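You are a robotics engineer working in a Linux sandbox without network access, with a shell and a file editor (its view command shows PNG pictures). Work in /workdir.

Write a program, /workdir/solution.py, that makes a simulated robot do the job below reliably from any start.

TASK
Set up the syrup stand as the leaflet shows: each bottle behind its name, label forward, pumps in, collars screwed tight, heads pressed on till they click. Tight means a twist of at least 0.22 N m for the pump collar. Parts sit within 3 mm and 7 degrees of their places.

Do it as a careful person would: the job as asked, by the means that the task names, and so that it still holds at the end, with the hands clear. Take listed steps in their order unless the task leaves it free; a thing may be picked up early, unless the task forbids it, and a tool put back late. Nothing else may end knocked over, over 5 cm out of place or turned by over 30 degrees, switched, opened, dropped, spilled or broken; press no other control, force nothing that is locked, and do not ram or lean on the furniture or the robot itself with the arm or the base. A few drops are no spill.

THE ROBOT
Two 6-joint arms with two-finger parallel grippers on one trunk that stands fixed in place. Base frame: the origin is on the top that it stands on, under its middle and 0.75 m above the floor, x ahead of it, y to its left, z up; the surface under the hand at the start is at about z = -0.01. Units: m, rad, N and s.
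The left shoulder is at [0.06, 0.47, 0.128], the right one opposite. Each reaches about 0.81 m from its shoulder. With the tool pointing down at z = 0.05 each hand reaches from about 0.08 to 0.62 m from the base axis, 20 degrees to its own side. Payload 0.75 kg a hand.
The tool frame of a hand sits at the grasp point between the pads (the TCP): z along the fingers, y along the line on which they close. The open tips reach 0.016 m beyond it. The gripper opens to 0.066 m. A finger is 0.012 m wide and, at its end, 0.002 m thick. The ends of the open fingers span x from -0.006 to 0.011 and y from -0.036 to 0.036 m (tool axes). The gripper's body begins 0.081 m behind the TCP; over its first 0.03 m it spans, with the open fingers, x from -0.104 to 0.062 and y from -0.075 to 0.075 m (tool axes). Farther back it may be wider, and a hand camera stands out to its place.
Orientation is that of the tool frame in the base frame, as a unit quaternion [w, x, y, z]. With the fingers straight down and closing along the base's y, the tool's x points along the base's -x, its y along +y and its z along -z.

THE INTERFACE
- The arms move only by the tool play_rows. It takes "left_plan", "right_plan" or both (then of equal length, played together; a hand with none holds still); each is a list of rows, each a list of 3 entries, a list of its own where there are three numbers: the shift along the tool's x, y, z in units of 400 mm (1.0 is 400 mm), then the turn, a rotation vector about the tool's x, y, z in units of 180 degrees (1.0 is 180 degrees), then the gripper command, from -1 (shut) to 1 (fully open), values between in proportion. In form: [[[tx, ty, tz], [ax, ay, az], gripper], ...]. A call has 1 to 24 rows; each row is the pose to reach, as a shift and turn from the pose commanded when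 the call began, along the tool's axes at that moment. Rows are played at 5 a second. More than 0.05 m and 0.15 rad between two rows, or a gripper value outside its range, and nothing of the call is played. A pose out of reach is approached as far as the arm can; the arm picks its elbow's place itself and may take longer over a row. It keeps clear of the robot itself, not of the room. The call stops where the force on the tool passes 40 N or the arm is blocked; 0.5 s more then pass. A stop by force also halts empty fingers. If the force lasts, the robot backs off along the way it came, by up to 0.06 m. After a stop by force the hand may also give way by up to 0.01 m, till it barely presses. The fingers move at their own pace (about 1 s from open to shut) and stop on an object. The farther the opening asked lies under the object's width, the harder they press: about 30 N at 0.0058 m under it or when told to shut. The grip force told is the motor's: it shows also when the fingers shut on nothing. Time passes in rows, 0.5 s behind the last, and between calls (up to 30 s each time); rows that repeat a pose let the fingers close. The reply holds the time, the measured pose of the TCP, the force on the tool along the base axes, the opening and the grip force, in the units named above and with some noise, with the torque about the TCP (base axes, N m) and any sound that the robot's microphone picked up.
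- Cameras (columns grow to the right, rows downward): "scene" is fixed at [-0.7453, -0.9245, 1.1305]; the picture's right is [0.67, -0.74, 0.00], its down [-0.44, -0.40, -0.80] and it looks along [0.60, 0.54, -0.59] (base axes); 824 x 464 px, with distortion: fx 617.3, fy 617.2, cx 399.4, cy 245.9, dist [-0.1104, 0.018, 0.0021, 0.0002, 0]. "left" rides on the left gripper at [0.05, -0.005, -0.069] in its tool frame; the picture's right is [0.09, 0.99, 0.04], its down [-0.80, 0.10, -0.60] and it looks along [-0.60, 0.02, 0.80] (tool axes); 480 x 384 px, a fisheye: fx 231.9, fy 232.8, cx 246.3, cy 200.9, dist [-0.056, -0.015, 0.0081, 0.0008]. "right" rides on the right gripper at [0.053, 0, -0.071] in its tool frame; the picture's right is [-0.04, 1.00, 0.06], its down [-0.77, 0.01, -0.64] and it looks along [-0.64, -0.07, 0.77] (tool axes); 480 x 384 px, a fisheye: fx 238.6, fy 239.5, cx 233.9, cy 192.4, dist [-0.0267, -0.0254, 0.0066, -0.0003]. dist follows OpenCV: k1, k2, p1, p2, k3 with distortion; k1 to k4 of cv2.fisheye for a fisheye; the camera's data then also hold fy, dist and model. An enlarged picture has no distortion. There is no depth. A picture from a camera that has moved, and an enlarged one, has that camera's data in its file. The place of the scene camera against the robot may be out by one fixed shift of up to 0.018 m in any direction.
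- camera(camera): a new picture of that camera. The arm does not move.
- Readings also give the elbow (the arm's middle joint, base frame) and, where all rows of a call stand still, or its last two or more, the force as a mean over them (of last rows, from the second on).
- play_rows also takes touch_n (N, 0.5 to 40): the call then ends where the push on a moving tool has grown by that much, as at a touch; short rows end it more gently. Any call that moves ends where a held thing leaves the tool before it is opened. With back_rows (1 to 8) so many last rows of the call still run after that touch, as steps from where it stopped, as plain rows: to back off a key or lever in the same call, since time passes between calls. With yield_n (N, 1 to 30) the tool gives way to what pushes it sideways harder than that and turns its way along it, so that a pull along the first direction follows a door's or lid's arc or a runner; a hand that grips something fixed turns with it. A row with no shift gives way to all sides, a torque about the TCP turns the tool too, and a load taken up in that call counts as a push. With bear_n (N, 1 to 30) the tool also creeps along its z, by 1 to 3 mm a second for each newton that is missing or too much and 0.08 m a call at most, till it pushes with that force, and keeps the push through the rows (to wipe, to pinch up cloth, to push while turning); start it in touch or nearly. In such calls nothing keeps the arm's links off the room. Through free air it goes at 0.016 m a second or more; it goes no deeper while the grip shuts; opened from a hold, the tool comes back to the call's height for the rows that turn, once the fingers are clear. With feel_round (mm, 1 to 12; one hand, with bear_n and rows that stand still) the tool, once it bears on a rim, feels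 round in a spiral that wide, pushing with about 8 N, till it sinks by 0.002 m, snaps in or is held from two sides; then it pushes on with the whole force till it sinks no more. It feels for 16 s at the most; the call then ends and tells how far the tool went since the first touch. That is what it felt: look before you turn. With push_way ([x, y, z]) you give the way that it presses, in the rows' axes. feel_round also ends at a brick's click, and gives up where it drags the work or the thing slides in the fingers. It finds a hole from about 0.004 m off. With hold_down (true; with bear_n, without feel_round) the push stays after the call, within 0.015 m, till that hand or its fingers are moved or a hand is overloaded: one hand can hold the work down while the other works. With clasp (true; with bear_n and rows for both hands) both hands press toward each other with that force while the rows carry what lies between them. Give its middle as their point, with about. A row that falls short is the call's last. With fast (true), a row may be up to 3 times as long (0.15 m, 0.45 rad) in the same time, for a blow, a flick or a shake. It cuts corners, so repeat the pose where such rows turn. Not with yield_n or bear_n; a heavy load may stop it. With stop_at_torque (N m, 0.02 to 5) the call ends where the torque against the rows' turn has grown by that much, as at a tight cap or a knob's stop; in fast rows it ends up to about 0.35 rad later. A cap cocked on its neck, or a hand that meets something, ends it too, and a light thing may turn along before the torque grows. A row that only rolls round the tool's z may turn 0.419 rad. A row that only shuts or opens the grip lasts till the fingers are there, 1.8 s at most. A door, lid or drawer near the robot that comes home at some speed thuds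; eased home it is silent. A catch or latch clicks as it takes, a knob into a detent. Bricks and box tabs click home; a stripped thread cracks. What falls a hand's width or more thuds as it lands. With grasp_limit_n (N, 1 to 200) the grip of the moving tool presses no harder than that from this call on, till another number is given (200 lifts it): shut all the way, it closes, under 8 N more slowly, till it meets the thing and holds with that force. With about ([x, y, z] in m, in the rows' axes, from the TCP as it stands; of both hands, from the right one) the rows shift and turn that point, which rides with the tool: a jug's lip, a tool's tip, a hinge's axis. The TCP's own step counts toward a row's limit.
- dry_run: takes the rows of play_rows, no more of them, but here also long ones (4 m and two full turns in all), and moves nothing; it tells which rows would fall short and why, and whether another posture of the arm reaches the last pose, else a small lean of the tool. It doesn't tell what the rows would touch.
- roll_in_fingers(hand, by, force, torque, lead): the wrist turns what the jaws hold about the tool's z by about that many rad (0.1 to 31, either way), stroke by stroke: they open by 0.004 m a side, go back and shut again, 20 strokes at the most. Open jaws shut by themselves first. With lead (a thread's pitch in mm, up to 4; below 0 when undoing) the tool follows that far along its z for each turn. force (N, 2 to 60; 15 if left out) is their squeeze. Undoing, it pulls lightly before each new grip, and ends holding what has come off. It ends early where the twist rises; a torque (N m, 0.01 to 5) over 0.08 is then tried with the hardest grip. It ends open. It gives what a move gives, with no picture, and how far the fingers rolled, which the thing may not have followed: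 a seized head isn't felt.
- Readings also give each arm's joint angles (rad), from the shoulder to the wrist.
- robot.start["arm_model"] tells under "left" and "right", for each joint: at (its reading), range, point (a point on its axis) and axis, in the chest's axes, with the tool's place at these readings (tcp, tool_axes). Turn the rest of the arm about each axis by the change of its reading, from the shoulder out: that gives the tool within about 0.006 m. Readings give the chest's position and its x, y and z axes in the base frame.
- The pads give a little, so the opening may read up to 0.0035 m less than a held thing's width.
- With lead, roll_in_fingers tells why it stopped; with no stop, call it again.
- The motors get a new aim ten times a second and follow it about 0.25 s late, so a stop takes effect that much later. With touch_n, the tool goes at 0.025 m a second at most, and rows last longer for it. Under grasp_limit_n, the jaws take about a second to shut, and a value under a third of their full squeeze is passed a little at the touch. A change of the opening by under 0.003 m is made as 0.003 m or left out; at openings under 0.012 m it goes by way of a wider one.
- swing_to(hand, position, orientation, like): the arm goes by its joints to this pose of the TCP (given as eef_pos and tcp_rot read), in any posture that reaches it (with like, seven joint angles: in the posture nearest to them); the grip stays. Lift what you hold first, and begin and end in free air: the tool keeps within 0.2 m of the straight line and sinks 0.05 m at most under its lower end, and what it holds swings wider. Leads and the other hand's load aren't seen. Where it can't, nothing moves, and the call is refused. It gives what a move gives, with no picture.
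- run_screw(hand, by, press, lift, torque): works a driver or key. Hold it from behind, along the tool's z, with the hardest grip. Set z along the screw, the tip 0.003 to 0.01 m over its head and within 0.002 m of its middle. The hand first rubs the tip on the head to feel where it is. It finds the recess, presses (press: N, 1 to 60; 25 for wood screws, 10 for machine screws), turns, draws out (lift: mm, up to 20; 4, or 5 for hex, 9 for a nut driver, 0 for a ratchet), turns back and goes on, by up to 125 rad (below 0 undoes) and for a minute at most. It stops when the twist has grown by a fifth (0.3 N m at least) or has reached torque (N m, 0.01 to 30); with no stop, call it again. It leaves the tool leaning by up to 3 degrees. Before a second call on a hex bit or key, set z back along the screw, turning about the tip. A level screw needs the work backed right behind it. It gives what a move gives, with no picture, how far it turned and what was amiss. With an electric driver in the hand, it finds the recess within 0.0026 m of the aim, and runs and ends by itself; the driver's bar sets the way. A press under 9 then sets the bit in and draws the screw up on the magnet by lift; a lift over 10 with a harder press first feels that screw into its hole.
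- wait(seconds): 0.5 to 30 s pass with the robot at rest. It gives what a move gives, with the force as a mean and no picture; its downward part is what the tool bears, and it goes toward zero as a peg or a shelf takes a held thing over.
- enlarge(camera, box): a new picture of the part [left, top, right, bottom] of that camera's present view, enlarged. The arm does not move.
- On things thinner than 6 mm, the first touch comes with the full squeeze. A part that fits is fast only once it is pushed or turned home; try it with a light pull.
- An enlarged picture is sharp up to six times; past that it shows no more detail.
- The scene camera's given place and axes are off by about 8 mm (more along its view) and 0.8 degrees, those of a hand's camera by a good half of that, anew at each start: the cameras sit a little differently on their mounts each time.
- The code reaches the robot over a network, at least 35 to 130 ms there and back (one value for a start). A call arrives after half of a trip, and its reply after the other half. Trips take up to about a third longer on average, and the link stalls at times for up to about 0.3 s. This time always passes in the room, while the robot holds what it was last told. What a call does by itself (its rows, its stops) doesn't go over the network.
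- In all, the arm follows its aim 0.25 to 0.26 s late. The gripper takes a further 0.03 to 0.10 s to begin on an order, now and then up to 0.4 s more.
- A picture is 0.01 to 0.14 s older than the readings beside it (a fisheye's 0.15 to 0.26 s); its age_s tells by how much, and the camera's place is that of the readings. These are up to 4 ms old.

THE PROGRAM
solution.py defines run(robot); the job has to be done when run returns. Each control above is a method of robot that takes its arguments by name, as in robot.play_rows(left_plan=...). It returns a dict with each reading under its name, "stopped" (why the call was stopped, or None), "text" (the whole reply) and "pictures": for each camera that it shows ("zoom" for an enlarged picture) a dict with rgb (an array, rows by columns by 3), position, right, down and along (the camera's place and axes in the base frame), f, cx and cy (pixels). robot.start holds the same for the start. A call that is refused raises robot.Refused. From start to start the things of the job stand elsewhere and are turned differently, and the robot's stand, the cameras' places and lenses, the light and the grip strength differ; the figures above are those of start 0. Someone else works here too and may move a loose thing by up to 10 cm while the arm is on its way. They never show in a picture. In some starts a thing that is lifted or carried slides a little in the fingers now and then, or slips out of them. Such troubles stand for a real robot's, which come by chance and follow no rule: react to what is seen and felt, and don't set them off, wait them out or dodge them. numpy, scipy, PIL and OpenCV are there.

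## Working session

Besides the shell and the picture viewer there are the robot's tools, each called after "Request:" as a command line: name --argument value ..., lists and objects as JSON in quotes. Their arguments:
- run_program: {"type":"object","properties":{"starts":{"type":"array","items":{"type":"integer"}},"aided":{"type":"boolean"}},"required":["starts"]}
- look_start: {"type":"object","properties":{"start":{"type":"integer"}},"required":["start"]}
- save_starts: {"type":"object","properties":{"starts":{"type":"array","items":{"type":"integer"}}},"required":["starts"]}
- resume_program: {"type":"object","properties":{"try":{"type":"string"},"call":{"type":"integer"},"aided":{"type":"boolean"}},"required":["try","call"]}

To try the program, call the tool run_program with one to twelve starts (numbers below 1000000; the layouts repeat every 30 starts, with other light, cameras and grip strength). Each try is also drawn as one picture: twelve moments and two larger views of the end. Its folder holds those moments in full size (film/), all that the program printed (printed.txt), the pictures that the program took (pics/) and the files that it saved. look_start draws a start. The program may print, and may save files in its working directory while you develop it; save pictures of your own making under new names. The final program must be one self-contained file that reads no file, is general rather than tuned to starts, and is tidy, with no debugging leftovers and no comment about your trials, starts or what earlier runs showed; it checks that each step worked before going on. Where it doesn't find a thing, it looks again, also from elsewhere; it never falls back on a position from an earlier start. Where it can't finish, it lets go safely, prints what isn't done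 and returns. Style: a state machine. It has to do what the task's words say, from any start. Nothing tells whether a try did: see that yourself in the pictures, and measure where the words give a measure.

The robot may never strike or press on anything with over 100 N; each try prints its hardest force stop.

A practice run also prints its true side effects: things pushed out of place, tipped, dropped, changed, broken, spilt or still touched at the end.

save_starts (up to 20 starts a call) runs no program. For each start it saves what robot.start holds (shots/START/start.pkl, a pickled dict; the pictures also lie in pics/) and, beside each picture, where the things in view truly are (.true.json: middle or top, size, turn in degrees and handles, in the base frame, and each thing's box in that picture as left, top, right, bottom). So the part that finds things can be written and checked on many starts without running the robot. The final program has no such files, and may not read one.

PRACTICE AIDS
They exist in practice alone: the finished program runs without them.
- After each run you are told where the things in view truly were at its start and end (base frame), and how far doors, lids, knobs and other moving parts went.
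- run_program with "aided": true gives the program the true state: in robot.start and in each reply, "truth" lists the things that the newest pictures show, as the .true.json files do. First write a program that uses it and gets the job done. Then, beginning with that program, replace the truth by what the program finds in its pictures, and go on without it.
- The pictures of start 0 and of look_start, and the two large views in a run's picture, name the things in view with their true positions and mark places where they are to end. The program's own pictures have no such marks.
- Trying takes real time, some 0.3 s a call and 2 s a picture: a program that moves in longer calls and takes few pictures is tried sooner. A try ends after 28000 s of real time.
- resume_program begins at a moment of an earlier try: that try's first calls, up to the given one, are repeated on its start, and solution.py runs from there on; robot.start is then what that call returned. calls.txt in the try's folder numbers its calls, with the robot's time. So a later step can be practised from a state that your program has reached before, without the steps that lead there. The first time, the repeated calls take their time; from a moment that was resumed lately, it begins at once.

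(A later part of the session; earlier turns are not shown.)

```bash
cd /workdir && cat src/8_handling.py
```

```text
# ------------------------------------------------------------ planning grips

PINCH = np.array([0.0035, 0, 0.010])
ALL_ROUND = range(0, 360, 15)
BESIDE_SPOUT = (60, 75, 90, 105, 120, 240, 255, 270, 285, 300)
# height and width where the pads meet it; headings and pitches of the tool (degrees, the best pitch first);
# straight way up that the hand needs where it is taken and where it is fitted; harmless slide in the fingers
Handle = collections.namedtuple("Handle", "height width headings pitches rise_from rise_to slide")
HANDLES = {
    "bottle": Handle(0.058, 2 * BOTTLE_HALF, (0, 90, 180, 270), (15, 25, 5, 35, 45), 0.08, 0.036, 0.01),
    "fallen bottle": Handle(0.028, 2 * BOTTLE_HALF, (90, 270), (45, -38, 38, -30, 52, -45, 15, 0), 0.08, 0.08, 0.01),
    "pump": Handle(0.1175, 0.0151, ALL_ROUND, (20, 30, 10, 40, 50, 58, 66), 0.115, 0.115, 0.006),
    "collar": Handle(0.008, 2 * COLLAR_RADIUS, ALL_ROUND, (10, 20, 0, 30), 0.04, 0.065, 0.004),
    "head": Handle(0.013, 2 * HEAD_RADIUS, BESIDE_SPOUT, (10, 20, 0, 30), 0.04, 0.04, 0.0055),
}
Move = collections.namedtuple("Move", "merit arm thing hold target slot", defaults=[None])


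class GripPlanner:
    """Finds how a thing is best held so that it can be both taken and set down."""

    def __init__(self, world, arms, thing, slot=None):
        self.world, self.arms, self.thing, self.handle = world, arms, thing, HANDLES[thing.kind]
        mates = [other for other in world.things if other is thing or slot is not None and other.slot == slot]
        self.at_source = {arm: Obstacles(world, arm, [thing]) for arm in arms}
        self.at_target = {arm: Obstacles(world, arm, mates) for arm in arms}
        self.hand = hand_points(open_gap(world, thing))
        self.bulk = self.hand[self.hand[:, 2] < (0.007 if thing.kind == "pump" else np.inf)]
        self.known = {}

    def hold(self, azimuth, pitch):
        """The tool's pose in the thing's frame."""
        R = tool_rot(azimuth * DEG, pitch * DEG)
        return Pose(self.world.scale * self.handle.height * EZ - R @ PINCH, R)

    def merit(self, obstacles, tool, rise):
        """From 0 to 1, how easily and freely the tool comes straight down to a pose; below 0 if it can't."""
        arm, key = obstacles.arm, (obstacles, rise, *np.round(np.r_[tool.p, tool.R[:, 0], tool.R[:, 2]], 3))
            merit = min(arm.ease(tool), arm.ease(tool.raised(rise)) + 0.02, 0.3) / 0.27 - 0.1
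            if tool(self.hand)[:, 2].min() < self.world.table - 4 * MM:
                merit = -1
            if merit > 0:
                room = min(obstacles.clearance(tool.raised(height), self.bulk) for height in (0, rise / 2, rise))
                merit = min(merit, (room - 3 * MM) / 0.012, 10 * (1 - arm.strain(tool, self.thing.weight)))
            self.known[key] = merit

    def best(self, source, target, rise):
        """The best move from one pose to another, or None. A round thing may end turned."""
        turns = ALL_ROUND if self.thing.kind in ROUND else [0]
        targets, best = [target @ Pose(R=rz(turn * DEG)) for turn in turns], None
        ways = itertools.product(enumerate(self.handle.pitches), self.arms, self.handle.headings)
        for (rank, pitch), arm, azimuth in ways:
            hold = self.hold(azimuth, pitch)
            failures = sum(abs(move.hold.tilt - hold.tilt) < DEG for move in self.world.failed_moves if move.arm is arm)
            most = (1 - 0.08 * rank) * 0.8 ** failures**2
            if best and best.merit >= most:
                continue
            taking = self.merit(self.at_source[arm], source @ hold, self.handle.rise_from)
            for end in targets if taking > 0 else []:
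                setting = self.merit(self.at_target[arm], end @ hold, rise)
                merit = most * (min(taking, setting) + taking * setting) / 2
                if setting > 0 and (not best or merit > best.merit):
                    best = Move(merit, arm, self.thing, hold, end)
        return best

    def stops(self):
        """Poses in which the thing can be left on free places of the table, the best place first."""
        world, obstacles, points = self.world, self.at_source[self.arms[0]], self.world.points(self.thing.kind)
        ahead, aside = np.arange(0.1, 0.36, 0.02), np.arange(-0.24, 0.25, 0.02)
        places = np.array(list(itertools.product(ahead, aside, [world.table])))
        room = np.minimum(obstacles.distance(places + 0.01 * EZ), 0.075)
        room -= 0.03 * abs(places[:, 1] - world.stand.pose.p[1] / 2)
        for _ in range(8):
            if room.max() < 0.045:
                return
            place = places[room.argmax()]
            room[norm(places - place, axis=1) < 0.05] = 0
            for stop in Pose(place).turned([0] if self.thing.kind in ROUND else np.arange(0, 360, 30) * DEG):
                if obstacles.distance(stop(points)).min() > 0.008:
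                    yield stop

    def relay(self, target):
        """The best first move to a free place of the table from which the target can be reached, or None."""
        best = None
        for stop in self.stops():
            second = self.best(stop, target, self.handle.rise_to)
            first = second and self.best(self.thing.pose, stop, self.handle.rise_from)
            if first and (not best or first.merit * second.merit > best.merit):
                best = first._replace(merit=first.merit * second.merit)
                if best.merit > 0.85:
                    break
        return best


def choose_move(world, arms, kind, slots):
    """The next move of a part toward one of the slots, which are tried in their order."""
    moves, pairs = [], []
    for slot in slots:
        seat = world.seat(kind, slot)
        for thing in world.loose(kind):
            if thing.flavour in (None, world.order[slot]):
                planner = GripPlanner(world, arms, thing, slot)
                move = planner.best(thing.pose, seat, planner.handle.rise_to)
                moves += [move._replace(slot=slot)] if move else []
                pairs.append((planner, seat))
        if any(move.merit > 0.2 or kind == "pump" for move in moves):
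            break
    else:
        relays = filter(None, (planner.relay(seat) for planner, seat in pairs if kind != "pump"))
        moves += [move._replace(merit=move.merit / 4) for move in itertools.islice(relays, 1)]
    for bottle in [] if moves else world.loose("fallen bottle"):
        moves += righting_moves(world, arms, bottle)
    if not moves:
        raise Trouble(f"no {kind} can be brought to its place")
    return max(moves, key=lambda move: move.merit)


def righting_moves(world, arms, bottle):
    """Moves that stand a fallen bottle on a free place, or else lay it so that it can be stood up."""
    planner = GripPlanner(world, arms, bottle)
    targets = [stop @ world.lying.inv() for stop in planner.stops()]
    moves = [planner.best(bottle.pose, target, planner.handle.rise_to) for target in targets]
    return list(filter(None, moves if any(moves) else map(planner.relay, targets[:12:2])))


def open_gap(world, thing):
    return min(world.scale * HANDLES[thing.kind].width + 0.018, FULL_GAP)


# ------------------------------------------------------------------ handling


class Lost(Trouble):
    """A thing isn't where it was thought to be."""

    def __init__(self, thing, how):
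        super().__init__(f"the {thing} {how}")
        self.thing = thing


class Misplaced(Lost):
    """A thing is in sight, but doesn't sit as it should."""


def headroom(world, thing):
    """How far the tool has to rise from its hold on a thing for the fingers to be over it."""
    return world.points(thing.kind)[:, 2].max() - world.scale * HANDLES[thing.kind].height + 0.022


def grasps(world, arm, thing):
    """Whether the fingers' gap is that of the thing."""
    return abs(arm.gap() + MM - world.scale * HANDLES[thing.kind].width) < 4 * MM


def take(world, move):
    """Grips a thing, lifts it a little and sees that it follows."""
    arm, thing, handle, above = move.arm, move.thing, HANDLES[move.thing.kind], headroom(world, move.thing)
    arm.opening = FULL_GAP
    approach(world, arm, (thing.pose @ move.hold).raised(above))
    if not measure(world, thing, close_view(world, arm, thing, 0.014), 0.012):
        raise Lost(thing, "is not where it was")
    thing.home, tool = thing.pose, thing.pose @ move.hold
    arm.opening = open_gap(world, thing)
    arm.move(tool.raised(above - 0.008))
    arm.settle(tool.raised(above - 0.008), PINCH, 1.5 * MM)
    arm.move(tool.raised(5 * MM), 0.008)
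    arm.settle(tool, PINCH, 0.6 * MM, 4)
    arm.grip(0)
    if not grasps(world, arm, thing):
        raise Lost(thing, "is not in the fingers")
    arm.held, arm.in_hand = thing, move.hold.inv()
    arm.move(arm.pose().raised(0.06 if thing.kind == "pump" else 0.02), 0.008)
    if check_hold(world, arm) > handle.slide:
        raise Misplaced(thing, "has slid in the fingers")
    if thing.kind == "pump":
        arm.move(tool.raised(handle.rise_from), 0.01)


def check_hold(world, arm):
    """Measures how the held thing sits in the fingers, where it may have slid and swung. Gives how far it has slid."""
    thing, scale = arm.held, world.scale
    if arm.empty():
        raise Trouble(f"the {thing} has left the fingers")
    view = close_view(world, arm, thing, 0.012)
    outline = pump_outline if thing.kind == "pump" else world.outline(thing)
    guess, closing = view.tool @ arm.in_hand, view.tool.R[:, 1]
    axes = np.array([np.cross(closing, guess.R[:, 2]), closing, guess.R[:, 2]])
    spread = [3 * MM, MM, 3 * MM, 0.3 * DEG, 2 * DEG, {"bottle": 0.2 * DEG, "head": 3 * DEG}.get(thing.kind, 1e-4)]
    fits = [Fit(outline, scale, view, guess, spread, 2 * MM, axes.T)]
    pinch, twists = view.tool @ Pose(PINCH), np.arange(-24, 25, 8) * DEG if thing.kind == "head" else [0]
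    doubtful = fits[0].match < (0.7 if thing.kind == "head" else 0.9)
    for drop in (0, 0.015, 0.03):
        for swing in np.arange(-14, 15, 2) * DEG if doubtful else []:
            poses = (pinch @ Pose(R=rotm(swing * EY)) @ pinch.inv() @ guess).raised(-drop).turned(twists)
            start, = search(outline, scale, view, poses, 0.011, axes=axes[::2])
            fits.append(Fit(outline, scale, view, start, spread, 2 * MM, axes.T))
        fit = max(fits, key=lambda fit: fit.match + 0.06 * (fit is fits[0]))
        if fit.match > 0.8:
            break
    if fit.match < (0.4 if thing.kind == "collar" else 0.55):
        raise Misplaced(thing, "can't be made out in the fingers")
    before, arm.in_hand = arm.in_hand, view.tool.inv() @ fit.pose
    return norm(arm.in_hand.inv()(PINCH) - before.inv()(PINCH))


def let_go(world, arm):
    """Opens the fingers and draws them up from the thing."""
    arm.relax()
    thing, tool = arm.held, arm.pose()
    thing.pose, arm.held = (tool @ arm.in_hand).upright(), None
    arm.grip(open_gap(world, thing))
    arm.move(arm.drawn_in(tool.raised(headroom(world, thing))), 0.01)


def set_down(world, arm, target):
    """Stands the held thing on the table, or a pump in its holder."""
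    hover = target.raised(HANDLES["pump"].rise_from if arm.held.kind == "pump" else 0.03) @ arm.in_hand.inv()
    off = arm.off(hover, arm.in_hand.p)
    if norm(off[:2]) > 0.01 or norm(off[3:]) > 20 * DEG:
        approach(world, arm, hover)
        with contextlib.suppress(Misplaced):
            check_hold(world, arm)
    arm.lower(target.raised(-0.01) @ arm.in_hand.inv(), arm.in_hand.p, 2.0, 6 * MM, free=0.02)
    borne = arm.pose() @ arm.in_hand
    arm.held.home = borne.raised(target.p[2] - borne.p[2])
    arm.in_hand = arm.pose().inv() @ arm.held.home


def sight(world, arm, pump, hover):
    """Measures a pump in the stand from near the hover pose, looking past the fingers and their load."""
    marks = pump.pose(world.scale * np.outer((PUMP_STEP - 0.01, PUMP_HEIGHT), EZ))
    bodies = finger_pieces(arm.gap()) + [arm.in_hand(body) for body in world.bodies(arm.held.kind)]
    screens = [cv2.convexHull(project(arm.lens, arm.mount().inv()(body)).astype(np.float32)) for body in bodies]
    obstacles, points = Obstacles(world, arm), carried_points(world, arm)
    for tip, ahead, aside, up in sorted(itertools.product(range(5), range(4), range(-2, 3), range(4)), key=norm):
        pose = hover @ Pose(PINCH, rotm(-EY * tip * 8 * DEG)) @ Pose(0.015 * np.array([-ahead, aside, 0]) - PINCH)
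        pose = pose.raised(0.02 * up + 0.002 * tip)
        pixels = project(arm.lens, (pose @ arm.mount()).inv()(marks))
        margin = min(-cv2.pointPolygonTest(screen, tuple(pixel), True) for screen in screens for pixel in pixels)
        if (margin > 0.15 * arm.lens["f"] and in_sight(arm, pose, marks[0]) and arm.ease(pose) > 0
                and obstacles.clearance(pose, points) > 3 * MM and plan_travel(world, arm, pose)):
            approach(world, arm, pose)
            return measure(world, pump, close_view(world, arm, pump, 0.012), 0.01, tilt=DEG)
    raise Trouble(f"the pump can't be seen past the {arm.held}")


def seen_height(world, arm, thing):
    """How high a thing is seen to be, which may have been lifted a little; not a number if it isn't seen."""
    seen = copy.copy(thing)
    seen.pose = thing.pose.raised(5 * MM)
    return seen.pose.p[2] if measure(world, seen, close_view(world, arm, seen, 0.012), 0.008, tilt=DEG) else np.nan


def peck(world, arm, seat, height, rim, depth, spacing, push=2.0, below=None):
    """Brings the held thing down past a narrow place, trying all round its aim. Gives the seat as found.

    height: where on the thing the narrow place meets it; rim: how far over its seat the thing is borne if it
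    doesn't fit; depth: how much lower it is surely in; below: a part that comes up with it once it has caught.
    """
    for number in range(24):
        aim = seat.moved(spacing * np.sqrt(number) * level(2.4 * number))
        goal, point = aim.raised(rim - depth) @ arm.in_hand.inv(), arm.in_hand(height * EZ)
        arm.settle(goal.raised(depth + 4 * MM), point, tries=2)
        if arm.lower(goal, point, push, free=depth + 2 * MM) < 1.5 * MM:
            return aim
        before = below and seen_height(world, arm, below)
        arm.nudge(goal, point, 9 * MM if below else arm.off(goal, point)[2] + depth + 4 * MM, learn=0.2)
        if below and seen_height(world, arm, below) > before + 4 * MM:
            arm.lower(goal, point, push)
            return aim
        if number % 4 == 0:
            check_hold(world, arm)
    raise Trouble(f"the {arm.held} doesn't go in")


def fit_bottle(world, arm, slot, target):
    """Stands the held bottle in its pocket."""
    rim = world.scale * POCKET_DEPTH
    approach(world, arm, target.raised(rim + 0.014) @ arm.in_hand.inv())
    check_hold(world, arm)
    if not measure(world, world.stand, close_view(world, arm, world.stand, 0.005), 0.008, 4 * DEG):
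        raise Lost(world.stand, "is not where it was")
    seat = peck(world, arm, world.pocket(slot), 0, rim, 7 * MM, 0.6 * MM)
    if arm.lower(seat.raised(-0.01) @ arm.in_hand.inv(), arm.in_hand.p, 4.0) > 0.016:
        raise Trouble("the bottle doesn't go down in its pocket")


def fit_pump(world, arm, slot, target):
    """Lowers the held pump into its bottle."""
    bottle, scale = world.fitted("bottle", slot), world.scale
    approach(world, arm, target.raised(scale * PUMP_SEAT + 0.012) @ arm.in_hand.inv())
    check_hold(world, arm)
    visible = in_sight(arm, arm.pose(), bottle.pose.p)
    if visible and not measure(world, bottle, close_view(world, arm, bottle, 0.008), 0.008, 4 * DEG):
        raise Lost(bottle, "is not where it was")
    goal = Pose(world.seat("pump", slot).p, target.R) @ arm.in_hand.inv()
    arm.settle(goal.raised(scale * PUMP_SEAT + 0.008), arm.in_hand.p, 1.5 * MM)
    arm.move(goal.raised(scale * PUMP_SEAT - 0.012), 0.008)
    if -arm.off(goal, arm.in_hand.p)[2] > scale * PUMP_SEAT - 0.006:
        raise Trouble("the pump's tube misses the bottle")
    arm.move(goal.raised(0.045), 0.008)
    if arm.lower(goal.raised(-0.01), arm.in_hand(0.08 * EZ), 3.0, 6 * MM, free=0.05) > 0.016:
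        raise Trouble("the pump doesn't go down in the bottle")


def fit_collar(world, arm, slot, target):
    """Lowers the held collar over the pump onto the bottle's thread."""
    pump, scale = world.fitted("pump", slot), world.scale
    tip = scale * (PUMP_HEIGHT - COLLAR_SEAT)
    if not sight(world, arm, pump, target.raised(tip + 0.012) @ arm.in_hand.inv()):
        raise Lost(pump, "is not where it was")
    check_hold(world, arm)
    rim = scale * (PUMP_STEP - COLLAR_SEAT - COLLAR_ROOF)
    seat = Pose(pump.pose(scale * PUMP_STEP * EZ), target.R).raised(scale * (COLLAR_SEAT - PUMP_STEP))
    goal = seat @ arm.in_hand.inv()
    arm.move(goal.raised(tip + 0.01), 0.008)
    arm.settle(goal.raised(tip + 0.006), arm.in_hand.p, 1.5 * MM)
    arm.move(goal.raised(rim + 6 * MM), 0.006)
    seat = peck(world, arm, seat, scale * COLLAR_ROOF, rim, 6 * MM, 0.5 * MM)
    arm.lower(seat @ arm.in_hand.inv(), arm.in_hand.p, 4.0)


def press(arm, goal, point, most):
    """Pushes down ever harder, till a click is heard or a point of the tool sinks to the goal or drifts aside."""
    for push in range(8, most + 1, 2):
        off = arm.off(goal, point)
        if arm.link.clicked() or off[2] > 0 or norm(off[:2]) > 3 * MM or norm(arm.reading("contact_force")) > 33:
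            break
        arm.nudge(goal, point, -MM, push=push, learn=0)


def fit_head(world, arm, slot, target):
    """Pushes the held head onto the pump's tip till it clicks or the fingers slide."""
    pump, socket = world.fitted("pump", slot), world.scale * HEAD_SOCKET
    if not sight(world, arm, pump, target.raised(socket + 0.014) @ arm.in_hand.inv()):
        raise Lost(pump, "is not where it was")
    seat = world.seat("head", slot)
    arm.move(seat.raised(socket + 0.012) @ arm.in_hand.inv(), 0.008)
    check_hold(world, arm)
    arm.link.sounds = ""
    seat = peck(world, arm, seat, 0, socket, 0.55 * socket, 0.6 * MM, push=10.0, below=world.fitted("collar", slot))
    press(arm, seat.raised(-MM) @ arm.in_hand.inv(), arm.in_hand.p, 26)
    arm.in_hand = arm.pose().inv() @ seat


def press_head(world, arms, head):
    """Presses on a head's top with the tips of both fingers, as upright as may be, till it clicks."""
    planner, top = GripPlanner(world, arms, head, head.slot), world.scale * HEAD_HEIGHT * EZ

    def tips(pitch):
        """The point of the fingertips that bears: their middle, or their lower edge."""
        return np.array([FINGER[0, 2] if pitch else FINGER[0, 1:3].mean(), 0, FINGER[0, 0]])

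    def hold(azimuth, pitch):
        R = tool_rot(azimuth * DEG, pitch * DEG)
        return head.pose.upright() @ Pose(top - R @ tips(pitch), R)

    def merit(way):
        arm, azimuth, pitch = way
        return min(planner.merit(planner.at_target[arm], hold(azimuth, pitch), 0.015), 0.1) - pitch / 400

    arm, azimuth, pitch = max(itertools.product(arms, ALL_ROUND, (0, 4, 8, 14, 20, 30)), key=merit)
    make_room(world, arms, arm)
    arm.opening = FULL_GAP
    approach(world, arm, hold(azimuth, pitch).raised(0.015))
    if not measure(world, head, close_view(world, arm, head, 0.01), 0.006, tilt=2 * DEG):
        raise Lost(head, "is not on the pump")
    goal, point = hold(azimuth, pitch), tips(pitch)
    arm.grip(0.012)
    arm.settle(goal.raised(0.006), point, 0.6 * MM)
    arm.lower(goal.raised(-0.008), point, 4.0, 3 * MM, free=0.012)
    press(arm, goal.raised(-0.008), point, 30)
    arm.relax()
    arm.move(goal.raised(0.015), 0.008)
    arm.grip(FULL_GAP)
    return arm
```

```bash
cd /workdir && cat src/92_job.py
```

```text
# ------------------------------------------------------------- state machine

# The leaflet's steps, each with the order in which the slots are best filled.
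STEPS = {"bottle": (2, 1, 0), "pump": (0, 1, 2), "collar": (0, 1, 2), "head": (0, 1, 2)}
MOST_SETBACKS = 6
# A fit or a search that breaks down on a poor picture is a setback like any other.
SETBACKS = (Trouble, ValueError, LookupError, cv2.error)


class Job:
    """Each state is a method that does one step, checks it and gives the next state. Any trouble leads to recover."""

    def __init__(self, robot):
        self.link, self.world = Link(robot), World()
        self.arms = [Arm(self.link, name) for name in ("left", "right")]
        self.calibrated = False
        self.tours = [SURVEY, np.add(SURVEY, 0.04)]
        self.move = self.part = self.trouble = None
        self.setbacks = 0

    def run(self):
        state = self.calibrate
        while state:
            try:
                state = state()
            except SETBACKS as trouble:
                self.trouble, self.setbacks = trouble, self.setbacks + 1
                state = self.recover if self.setbacks <= MOST_SETBACKS else self.finish

    def calibrate(self):
        for arm in self.arms:
            arm.anchor()
        for arm in self.arms:
            park(self.world, arm)
        Calibration(self.world, self.arms).run()
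        self.calibrated = True
        return self.choose

    def choose(self):
        world = self.world
        if not self.calibrated:
            return self.calibrate
        if any(arm.held for arm in self.arms):
            return self.stand_up if self.move.target.tilt > 45 * DEG else self.place
        if self.tours and any(world.missing(kind) for kind in STEPS):
            return self.search
        for kind, slots in STEPS.items():
            parts = {slot: world.fitted(kind, slot) for slot in slots}
            for self.part in parts.values():
                if self.part and not self.part.done:
                    return {"collar": self.screw, "head": self.press}.get(kind, self.check)
            if not all(parts.values()):
                self.move = choose_move(world, self.arms, kind, [slot for slot in slots if not parts[slot]])
                return self.take
        return self.finish

    def search(self):
        survey(self.world, self.arms, self.tours.pop(0))
        return self.choose

    def take(self):
        make_room(self.world, self.arms, self.move.arm)
        take(self.world, self.move)
        return self.choose

    def stand_up(self):
        """Sets a fallen bottle on its foot. It is then sought anew, for its label."""
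        _, arm, bottle, _, target, _ = self.move
        make_room(self.world, self.arms, arm)
        set_down(self.world, arm, target)
        bottle.kind, arm.in_hand = "bottle", arm.in_hand @ self.world.lying
        let_go(self.world, arm)
        self.forget(bottle)
        return self.choose

    def place(self):
        _, arm, thing, _, target, slot = self.move
        make_room(self.world, self.arms, arm)
        if slot is None:
            set_down(self.world, arm, target)
        else:
            fit = {"bottle": fit_bottle, "pump": fit_pump, "collar": fit_collar, "head": fit_head}[thing.kind]
            seat = self.world.seat(thing.kind, slot)
            fit(self.world, arm, slot, Pose(seat.p, target.R) if thing.kind in ROUND else seat)
        thing.slot = slot
        let_go(self.world, arm)
        return self.choose

    def screw(self):
        screw_collar(self.world, self.arms, self.part.slot)
        return self.accept

    def press(self):
        world, head = self.world, self.part
        seat = world.seat("head", head.slot)
        if not self.link.clicked():
            head.pose = seat.raised(HEAD_SOCKET / 2)
            self.move = self.move._replace(arm=press_head(world, self.arms, head))
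        if not self.link.clicked():
            raise Trouble("the head doesn't click")
        head.pose = seat
        return self.check

    def check(self):
        world, part, expected = self.world, self.part, self.part.pose
        trouble, tilt = Lost(part, "is not seen in its place"), (2 if part.kind == "head" else 0.3) * DEG
        for arm in itertools.chain([self.move.arm], itertools.islice(look_round(world, self.arms, part), 2)):
            part.pose = expected
            if measure(world, part, close_view(world, arm, part, 0.01), 0.008, tilt=tilt):
                off = world.seat(part.kind, part.slot).to(part.pose)
                if norm(off[:2]) < 5 * MM and abs(off[2]) < 6 * MM and (part.kind in ROUND or abs(off[5]) < 6 * DEG):
                    return self.accept
                trouble = Misplaced(part, "doesn't sit right")
        raise trouble

    def put_back(self):
        arm = self.move.arm
        make_room(self.world, self.arms, arm)
        set_down(self.world, arm, arm.held.home)
        let_go(self.world, arm)
        return self.choose

    def accept(self):
        self.part.done, self.setbacks = True, 0
        self.world.failed_moves.clear()
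        return self.choose

    def recover(self):
        print(f"Setback: {self.trouble}.")
        world, thing = self.world, getattr(self.trouble, "thing", None)
        world.failed_moves += filter(None, [self.move])
        self.tours = self.tours or [SURVEY + 0.04 * level(self.setbacks + 1)[:2]]
        lost = None if isinstance(self.trouble, Misplaced) else thing
        for arm in self.arms:
            if arm.held and (arm.empty() or "left the tool" in str(self.trouble)):
                arm.grip(0)
            if arm.held and arm.empty():
                arm.held.pose = arm.pose() @ arm.in_hand
                lost, arm.held = arm.held, None
        unfitted = lost and lost.slot is None and lost is not world.stand
        gone = self.forget(lost) if unfitted else []
        held = next((arm.held for arm in self.arms if arm.held), None)
        if held and held is thing and norm((held.pose.p - held.home.p)[:2]) < 0.01:
            return self.put_back
        for arm in self.arms:
            withdraw(world, arm)
        if unfitted:
            lost.pose = lost.home
            if inspect(world, self.arms, lost):
                world.things += gone
        elif lost:
            refind_stand(world, self.arms)
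            if lost is not world.stand and not inspect(world, self.arms, lost) and not lost.done:
                self.forget(lost)
        elif thing and thing.kind != "head":
            thing.slot = None
        return self.put_back if held and (held is thing or self.setbacks % 3 == 0) else self.choose

    def forget(self, lost):
        """Strikes a thing from the world, so that it is sought: where it was, round about, and then everywhere."""
        gone = [lost]
        if lost.kind == "pump" and lost.slot is None:
            gone = self.world.loose("pump") + self.world.loose("holder")
        self.world.things = [thing for thing in self.world.things if thing not in gone]
        place = lost.pose.p[:2]
        self.tours = [[place], place + ring(0.09, 0, ANY_STEP, 5)[:, :2], SURVEY]
        return gone

    def finish(self):
        world = self.world
        for arm in self.arms:
            with contextlib.suppress(*SETBACKS):
                withdraw(world, arm)
                if arm.held:
                    self.put_back()
            with contextlib.suppress(*SETBACKS):
                park(world, arm)
        undone = [f"{kind} {slot + 1}" for kind, slot in itertools.product(STEPS, range(3))
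                  if not (world.fitted(kind, slot) and world.fitted(kind, slot).done)]
        if undone:
            print(f"Not done: {', '.join(undone)}. Last trouble: {self.trouble}.")
        else:
            print("The syrup stand is set up.")


def withdraw(world, arm):
    """Frees an empty hand, and draws the hand straight up till it and its load are clear."""
    if not arm.held and arm.opening < FULL_GAP:
        arm.relax()
        arm.grip(min(max(arm.gap() + 0.012, arm.opening), FULL_GAP))
    start, obstacles, points = arm.pose(), Obstacles(world, arm), carried_points(world, arm)
    for rise in np.arange(0, 0.16, 0.01):
        if obstacles.clearance(arm.drawn_in(start.raised(rise)), points) > 0.012:
            break
    if rise:
        arm.insist(arm.follow([arm.drawn_in(pose) for pose in line(start, start.raised(rise), 0.008)]))


def run(robot):
    Job(robot).run()
```

```bash
cd /workdir && cat src/1_geometry.py src/2_arm.py
```

```text
"""Sets up the syrup stand: bottles behind their names, pumps in, collars screwed tight, heads pressed on.

The arms are first calibrated on the stand, and the parts are found with the hands' cameras. Each part is then
measured, taken, measured again in the fingers, fitted and checked. The state machine is the class Job, at the end.
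"""

import collections
import contextlib
import copy
import functools
import itertools

import cv2
import numpy as np
from scipy.ndimage import gaussian_filter1d
from scipy.spatial.transform import Rotation

# ------------------------------------------------------------------ geometry

MM = 0.001
DEG = np.pi / 180
EX, EY, EZ = np.eye(3)
DOWN = np.diag([-1.0, 1.0, -1.0])
norm = np.linalg.norm


class Trouble(Exception):
    """A step did not go as it should."""


def unit(v):
    return v / (norm(v, axis=-1, keepdims=True) + 1e-12)


def wrap(angle):
    return (angle + np.pi) % (2 * np.pi) - np.pi


def heading(v):
    return np.arctan2(v[1], v[0])


def level(angle):
    """The level unit vector of a heading."""
    return np.array([np.cos(angle), np.sin(angle), 0.0])


def eased(count):
    """Shares of a way that begin and end slowly."""
    return (1 - np.cos(np.pi * np.arange(1, count + 1) / count)) / 2


def corners(middle, size):
    return np.add(middle, np.array(list(itertools.product((-0.5, 0.5), repeat=3))) * size)


def rotm(vector):
    return cv2.Rodrigues(np.asarray(vector, float))[0]


def rotv(matrix):
    return Rotation.from_matrix(matrix).as_rotvec()


def rz(angle):
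    return rotm(EZ * angle)


class Pose:
    """A rigid frame: its origin p and its axes R (as columns)."""

    def __init__(self, p=(0, 0, 0), R=None):
        self.p = np.array(p, float)
        self.R = np.eye(3) if R is None else R

    def __matmul__(self, other):
        return Pose(self.p + self.R @ other.p, self.R @ other.R)

    def __call__(self, points):
        return np.asarray(points, float) @ self.R.T + self.p

    def inv(self):
        return Pose(-self.R.T @ self.p, self.R.T)

    def moved(self, shift, turn=(0, 0, 0)):
        """Shifted along, and turned in place about, the outer axes."""
        return Pose(self.p + shift, rotm(turn) @ self.R)

    def raised(self, height):
        return Pose(self.p + height * EZ, self.R)

    def turned(self, angles):
        """A list of this pose, turned about its own z by each of the angles."""
        return [self @ Pose(R=rz(angle)) for angle in angles]

    def to(self, other):
        """The shift and turn (six numbers) that lead to the other pose."""
        return np.r_[other.p - self.p, rotv(other.R @ self.R.T)]

    def upright(self):
        return Pose(self.p, rz(self.yaw))

    @property
    def yaw(self):
        return np.arctan2(self.R[1, 0] - self.R[0, 1], self.R[0, 0] + self.R[1, 1])

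    @property
    def tilt(self):
        return np.arccos(np.clip(self.R[2, 2], -1, 1))


def line(start, end, pace):
    """Poses that ease along a straight line, about pace apart."""
    way = start.to(end)
    count = int(max(norm(way[:3]) / pace, norm(way[3:]) / 0.09)) + 2
    return [start.moved(share * way[:3], share * way[3:]) for share in eased(count)]


def tool_rot(yaw, pitch=0.0, bank=0.0):
    """Tool axes: the camera faces yaw; the fingers lean that way by pitch and to the left by bank."""
    return rz(yaw) @ rotm([bank, -pitch, 0.0]) @ DOWN


def tool_angles(R):
    yaw = Pose(R=R @ DOWN).yaw
    lean = rotv(rz(-yaw) @ R @ DOWN)
    return np.array([yaw, -lean[1], lean[0]])


# ---------------------------------------------------------------------- arms

JOINTS = [0, 1, 3, 4, 5, 6]
JOINT_AXES = [EZ, EY, EY, EX, EY, EX]
FLANGE = np.array([[0.0, 0, 1], [0, 1, 0], [-1, 0, 0]])
FULL_GAP = 0.066
# The joints' stiffness (N m a rad), how far gravity draws them from their aims, and how far friction holds them back.
STIFFNESS = np.array([200, 290, 270, 90, 110, 40])
SAG = np.array([0, -22.5, -10, 8, -1, 0]) * 1e-3
FRICTION, FRICTION_OF_LOAD = 2e-3, 0.52
# The gravity torque (N m) against which the shoulder still lifts.
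SHOULDER_STRENGTH = 8.9
# What is calibrated of an arm: joint offsets, shift and turn of the camera, sag of four joints, lean of the base.
ARM_ERROR_SPREAD = np.r_[np.array([2, 1, 1, 4, 4, 4]) * DEG, [5 * MM] * 3, [0.45 * DEG] * 3, [0.3 * DEG] * 6]


class Link:
    """The connection to the robot, with its latest readings."""

    def __init__(self, robot):
        self.robot = robot
        self.readings, self.sounds = robot.start, ""

    def call(self, control, **arguments):
        try:
            reply = getattr(self.robot, control)(**arguments)
        except self.robot.Refused as refusal:
            raise Trouble(f"{control} was refused: {refusal}") from None
        if "time_s" in reply:
            self.readings = reply
            self.sounds += "".join(row for row in reply["text"].splitlines() if row.startswith("heard"))
        return reply

    def clicked(self):
        return "snap" in self.sounds or "click" in self.sounds


def camera_pose(picture):
    axes = np.array([picture["right"], picture["down"], picture["along"]]).T
    return Pose(picture["position"], Rotation.from_matrix(axes).as_matrix())


def gravity_loads(q):
    """How much of its greatest gravity load each joint bears, roughly."""
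    upper, fore = np.cos(np.cumsum(q[1:3]))
    hand = np.cos(q[4]) * fore - np.sin(q[4]) * np.cos(q[3]) * np.sin(q[1] + q[2])
    roll = np.sin(q[4]) * np.sin(q[3]) * fore
    return np.array([0, 0.7 * upper + 0.45 * fore + 0.1 * hand, fore + 0.2 * hand, roll, hand, 0])


class Arm:
    """One arm. Poses given to and by it are true poses: the calibrated errors are taken off here."""

    def __init__(self, link, name):
        self.link, self.name = link, name
        start = link.robot.start
        model, chest = start["arm_model"][name], np.array(start["chest position"])
        points = np.array(model["point"]) + chest
        tool = Pose(model["tcp"] + chest, Rotation.from_matrix(np.array(model["tool_axes"]).T).as_matrix())
        self.shoulder = points[1]
        self.side = np.sign(self.shoulder[1])
        self.lengths = [0, norm(points[3] - points[1]), norm(points[5] - points[3]), 0, 0, norm(tool.p - points[5])]
        q = self.inverse(tool)
        self.signs = np.sign((self.chain(q)[2] * np.array(model["axis"])[JOINTS]).sum(1))
        self.zero = q - self.signs * np.array(model["at"])[JOINTS]
        self.limits = np.sort(self.zero + self.signs * np.array(model["range"])[JOINTS].T, axis=0)
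        self.lens = start["pictures"][name]
        self.told_mount = tool.inv() @ camera_pose(self.lens)
        self.errors = np.zeros(len(ARM_ERROR_SPREAD))
        self.aim, self.bias = tool, np.zeros(6)
        self.opening = FULL_GAP
        self.held, self.in_hand = None, None

    # kinematics

    def chain(self, q):
        """The tool's pose, and a point and the axis of each joint."""
        p, R, points, axes = self.shoulder, np.eye(3), [], []
        for angle, axis, length in zip(q, JOINT_AXES, self.lengths):
            points.append(p)
            axes.append(R @ axis)
            R = R @ rotm(axis * angle)
            p = p + length * R[:, 0]
        return Pose(p, R @ FLANGE), np.array(points), np.array(axes)

    def forward(self, q):
        return self.chain(q)[0]

    def wrist(self, pose):
        return pose.p - self.lengths[5] * pose.R[:, 2] - self.shoulder

    def drawn_in(self, pose):
        """The pose, brought toward the shoulder if it is too far."""
        wrist = self.wrist(pose)
        reach = np.sqrt(max((0.977 * sum(self.lengths[1:3])) ** 2 - wrist[2] ** 2, 0))
        return pose.moved(min(0, reach - norm(wrist[:2])) * level(heading(wrist)))

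    def inverse(self, pose):
        """Joint angles with the elbow up; the elbow is straight where the pose is too far."""
        upper, fore = self.lengths[1:3]
        wrist = self.wrist(pose)
        elbow = np.arccos(np.clip((wrist @ wrist - upper**2 - fore**2) / (2 * upper * fore), -1, 1))
        waist = heading(wrist)
        lift = -np.arctan2(wrist[2], norm(wrist[:2])) - np.arctan2(fore * np.sin(elbow), upper + fore * np.cos(elbow))
        W = (rz(waist) @ rotm(EY * (lift + elbow))).T @ pose.R @ FLANGE.T
        return np.array([waist, lift, elbow, np.arctan2(W[1, 0], -W[2, 0]),
                         np.arccos(np.clip(W[0, 0], -1, 1)), np.arctan2(W[0, 1], W[0, 2])])

    def jacobian(self, q, point):
        _, points, axes = self.chain(q)
        return np.vstack([np.cross(axes, point - points).T, axes.T])

    def ease(self, pose):
        """How far (rad) the pose is from a joint's limit, a straight elbow or a straight wrist."""
        q = self.inverse(pose)
        read = q - self.errors[:6]
        return min((read - self.limits[0]).min() - 0.06, (self.limits[1] - read).min() - 0.06,
                   q[2] - 0.42, q[4] - 0.4, 1.4 - abs(q[3]))

    def sag(self, q, weight):
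        """How far gravity draws the joints from their aims, with a weight (N) on the tool."""
        return SAG * gravity_loads(q) + self.jacobian(q, self.forward(q).p)[2] * weight / STIFFNESS

    def strain(self, pose, weight):
        return abs(self.sag(self.inverse(pose), weight)[1]) * STIFFNESS[1] / SHOULDER_STRENGTH

    def true_forward(self, q, errors=None):
        """Where the tool truly is at these readings."""
        errors = self.errors if errors is None else errors
        tool = self.forward(q + errors[:6] + np.r_[0, errors[12:16], 0] * gravity_loads(q))
        lean = rotm(np.r_[errors[16:], 0])
        return Pose(self.shoulder - lean @ self.shoulder, lean) @ tool

    def readings_for(self, pose):
        q = self.inverse(pose)
        guess = q - self.errors[:6]
        return guess + wrap(q - self.inverse(self.true_forward(guess)))

    def mount(self, errors=None):
        """The camera's true pose in the tool frame."""
        errors = self.errors if errors is None else errors
        return self.told_mount.moved(errors[6:9], errors[9:12])

    def camera_joints(self, told):
        """The joint readings that go with the told pose of the camera."""
        return self.inverse(told @ self.told_mount.inv())

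    # readings

    def reading(self, what):
        return np.array(self.link.readings[f"{self.name}_{what}"], float)

    def joints(self):
        """The joint readings, refined by the finer reading of the tool's place."""
        q = self.zero + self.signs * self.reading("joint angles")[JOINTS]
        told = Pose(self.reading("eef_pos"), Rotation.from_quat(np.roll(self.reading("tcp_rot"), -1)).as_matrix())
        weight = np.repeat([6.0, 0.6], 3)
        J = self.jacobian(q, told.p) * weight[:, None]
        return q + np.linalg.solve(J.T @ J + np.eye(6), J.T @ (self.forward(q).to(told) * weight))

    def pose(self):
        return self.true_forward(self.joints())

    def gap(self):
        return float(self.reading("finger_gap"))

    def empty(self):
        return self.gap() < 3 * MM

    def support(self):
        """The upward force on the tool; friction makes up to 7 N of it."""
        return self.reading("contact_force")[2]

    # motion

    def send(self, aims, **options):
        """Plays motor aims (poses) as rows. Gives why the robot stopped, or None."""
        poses = []
        for aim in aims:
            last = poses[-1] if poses else self.aim
            step = last.to(aim)
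            count = int(max(norm(step[:3]) / 0.048, norm(step[3:]) / 0.145)) + 1
            poses += [last.moved(*np.split(step * (i + 1) / count, 2)) for i in range(count)]
        grip = float(np.clip(2 * self.opening / FULL_GAP - 1, -1, 1))
        for first in range(0, len(poses), 24):
            steps = [self.aim.inv() @ pose for pose in poses[first:first + 24]]
            rows = [[(step.p / 0.4).tolist(), (rotv(step.R) / np.pi).tolist(), grip] for step in steps]
            reply = self.link.call("play_rows", **{f"{self.name}_plan": rows}, **options)
            self.aim = self.aim @ steps[-1]
            self.aim.R = Rotation.from_matrix(self.aim.R).as_matrix()
            if reply["stopped"] or "out of reach" in reply["text"]:
                self.aim = self.forward(self.joints())
                self.anchor()
                return reply["stopped"] or "out of reach"
        return None

    def anchor(self):
        """Gives the motors a known aim that holds the arm where it is: rows are relative, and their sum drifts."""
        q, like = self.joints(), np.zeros(7)
        like[JOINTS], self.bias = self.signs * (q - self.zero), np.zeros(6)
        aim = self.forward(q + self.lead(q, 0))
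        with contextlib.suppress(Trouble):
            self.link.call("swing_to", hand=self.name, position=aim.p.tolist(), like=like.tolist(),
                           orientation=np.roll(Rotation.from_matrix(aim.R).as_quat(), 1).tolist())
            self.aim = aim

    def lead(self, q, ways, push=0.0):
        """How far the aims lie ahead of joints that move in some ways (-1 to 1), while the tool pushes down (N)."""
        sag = self.sag(q, (self.held.weight if self.held else 0) - push)
        return sag + ways * (FRICTION + FRICTION_OF_LOAD * abs(sag)) + self.bias

    def drive(self, path, push=0.0, learn=0.5, **options):
        """Leads the joints along a path of readings. A share of the miss at its end is made up for from then on."""
        last, ways, aims = self.joints(), np.zeros(6), []
        for q in path:
            ways = np.clip(ways + (q - last) / 0.0012, -1, 1)
            aims.append(self.forward(q + self.lead(q, ways, push)))
            last = q
        stopped = self.send(aims, **options)
        if not stopped:
            self.bias = np.clip(self.bias + learn * (last - self.joints()), -0.015, 0.015)
        return stopped

    def follow(self, poses, **options):
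        return self.drive([self.readings_for(pose) for pose in poses], **options)

    def sweep(self, start, end):
        """Poses on a way round the shoulder on which the tool keeps its lean."""
        ends = []
        for pose in (start, end):
            q, (yaw, pitch, bank) = self.inverse(pose), tool_angles(pose.R)
            wrist = self.wrist(pose)
            ends.append(np.array([q[0], norm(wrist[:2]), wrist[2], q[0] - q[5] + wrap(yaw - q[0] + q[5]), pitch, bank]))
        poses = []
        for share in eased(int(max(norm(end.p - start.p) / 0.022, norm((ends[1] - ends[0])[3:]) / 0.1)) + 2):
            waist, out, up, *angles = ends[0] + share * (ends[1] - ends[0])
            R = tool_rot(*angles)
            poses.append(Pose(self.shoulder + out * level(waist) + up * EZ + self.lengths[5] * R[:, 2], R))
        return poses

    def swing(self, start, end):
        """Poses on the way that the joints go most simply."""
        first, last = self.inverse(start), self.inverse(end)
        count = int(max(norm(end.p - start.p) / 0.032, abs(last - first).max() / 0.1)) + 2
        return [self.forward(first + share * (last - first)) for share in eased(count)]

    def glide(self, poses):
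        """Goes through free air."""
        self.insist(self.follow(poses) or self.support() > 13 and "it rests on something")

    def move(self, goal, pace=0.015):
        self.glide(line(self.pose(), goal, pace))

    def insist(self, stopped):
        if stopped:
            raise Trouble(f"the {self.name} arm was stopped: {stopped}")

    def off(self, goal, point):
        """The shift of a point of the tool, and the turn, that lead to the goal."""
        pose = self.pose()
        return np.r_[goal(point) - pose(point), pose.to(goal)[3:]]

    def nudge(self, goal, point, rise, **options):
        """A small move that brings a point of the tool in line with its place at the goal, while it rises or sinks."""
        weight = 1 / np.array([0.2 * MM, 0.2 * MM, 3 * MM, 0.4 * DEG, 0.4 * DEG, 0.4 * DEG])
        effort = 1 / np.array([0.02, 0.002, 0.004, 0.02, 0.02, 0.03])
        q, off = self.joints(), self.off(goal, point) * [1, 1, 0, 1, 1, 1]
        J = self.jacobian(q + self.errors[:6], self.pose()(point))
        weighted = J * weight[:, None]
        step = np.linalg.solve(weighted.T @ weighted + np.diag(effort**2), weighted.T @ (off * weight))
        step += np.linalg.solve(J, np.r_[rise * EZ, 0, 0, 0])
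        shares = np.linspace(0, 1, 3 + int(abs(rise) / (3 * MM)))[1:]
        self.insist(self.drive([q + share * step for share in shares], **options))

    def settle(self, goal, point, within=0.5 * MM, tries=6):
        for _ in range(tries):
            off = self.off(goal, point)
            rise = off[2] if abs(off[2]) > within + MM else 0.0
            if norm(off[:2]) < within and not rise and norm(off[3:]) < 0.8 * DEG:
                return
            self.nudge(goal, point, rise, learn=0.35)

    def lower(self, goal, point, push=3.0, step=4 * MM, free=np.inf):
        """Goes down in steps to the goal, or till it is borne against a push (N). Gives the height that is left.

        Nothing is met higher than free above the goal.
        """
        height, pushing = -self.off(goal, point)[2], 0.0
        while height > MM and self.support() < push + 14 and pushing <= push + 4 * (self.support() < 5):
            before, down = height, np.clip(height, 2 * MM, step)
            self.nudge(goal, point, -down, push=pushing, learn=0.35 * (height - down > free))
            height = -self.off(goal, point)[2]
            pushing = pushing + push / 2 if before - height < 0.3 * down else 0.0
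        return height

    def relax(self):
        """Stops pushing."""
        self.insist(self.drive([self.joints()] * 2, learn=0))

    def grip(self, opening):
        """Moves the fingers to an opening (m); 0 shuts them with all their force."""
        self.opening = opening
        self.insist(self.send([self.aim] * 3))
```

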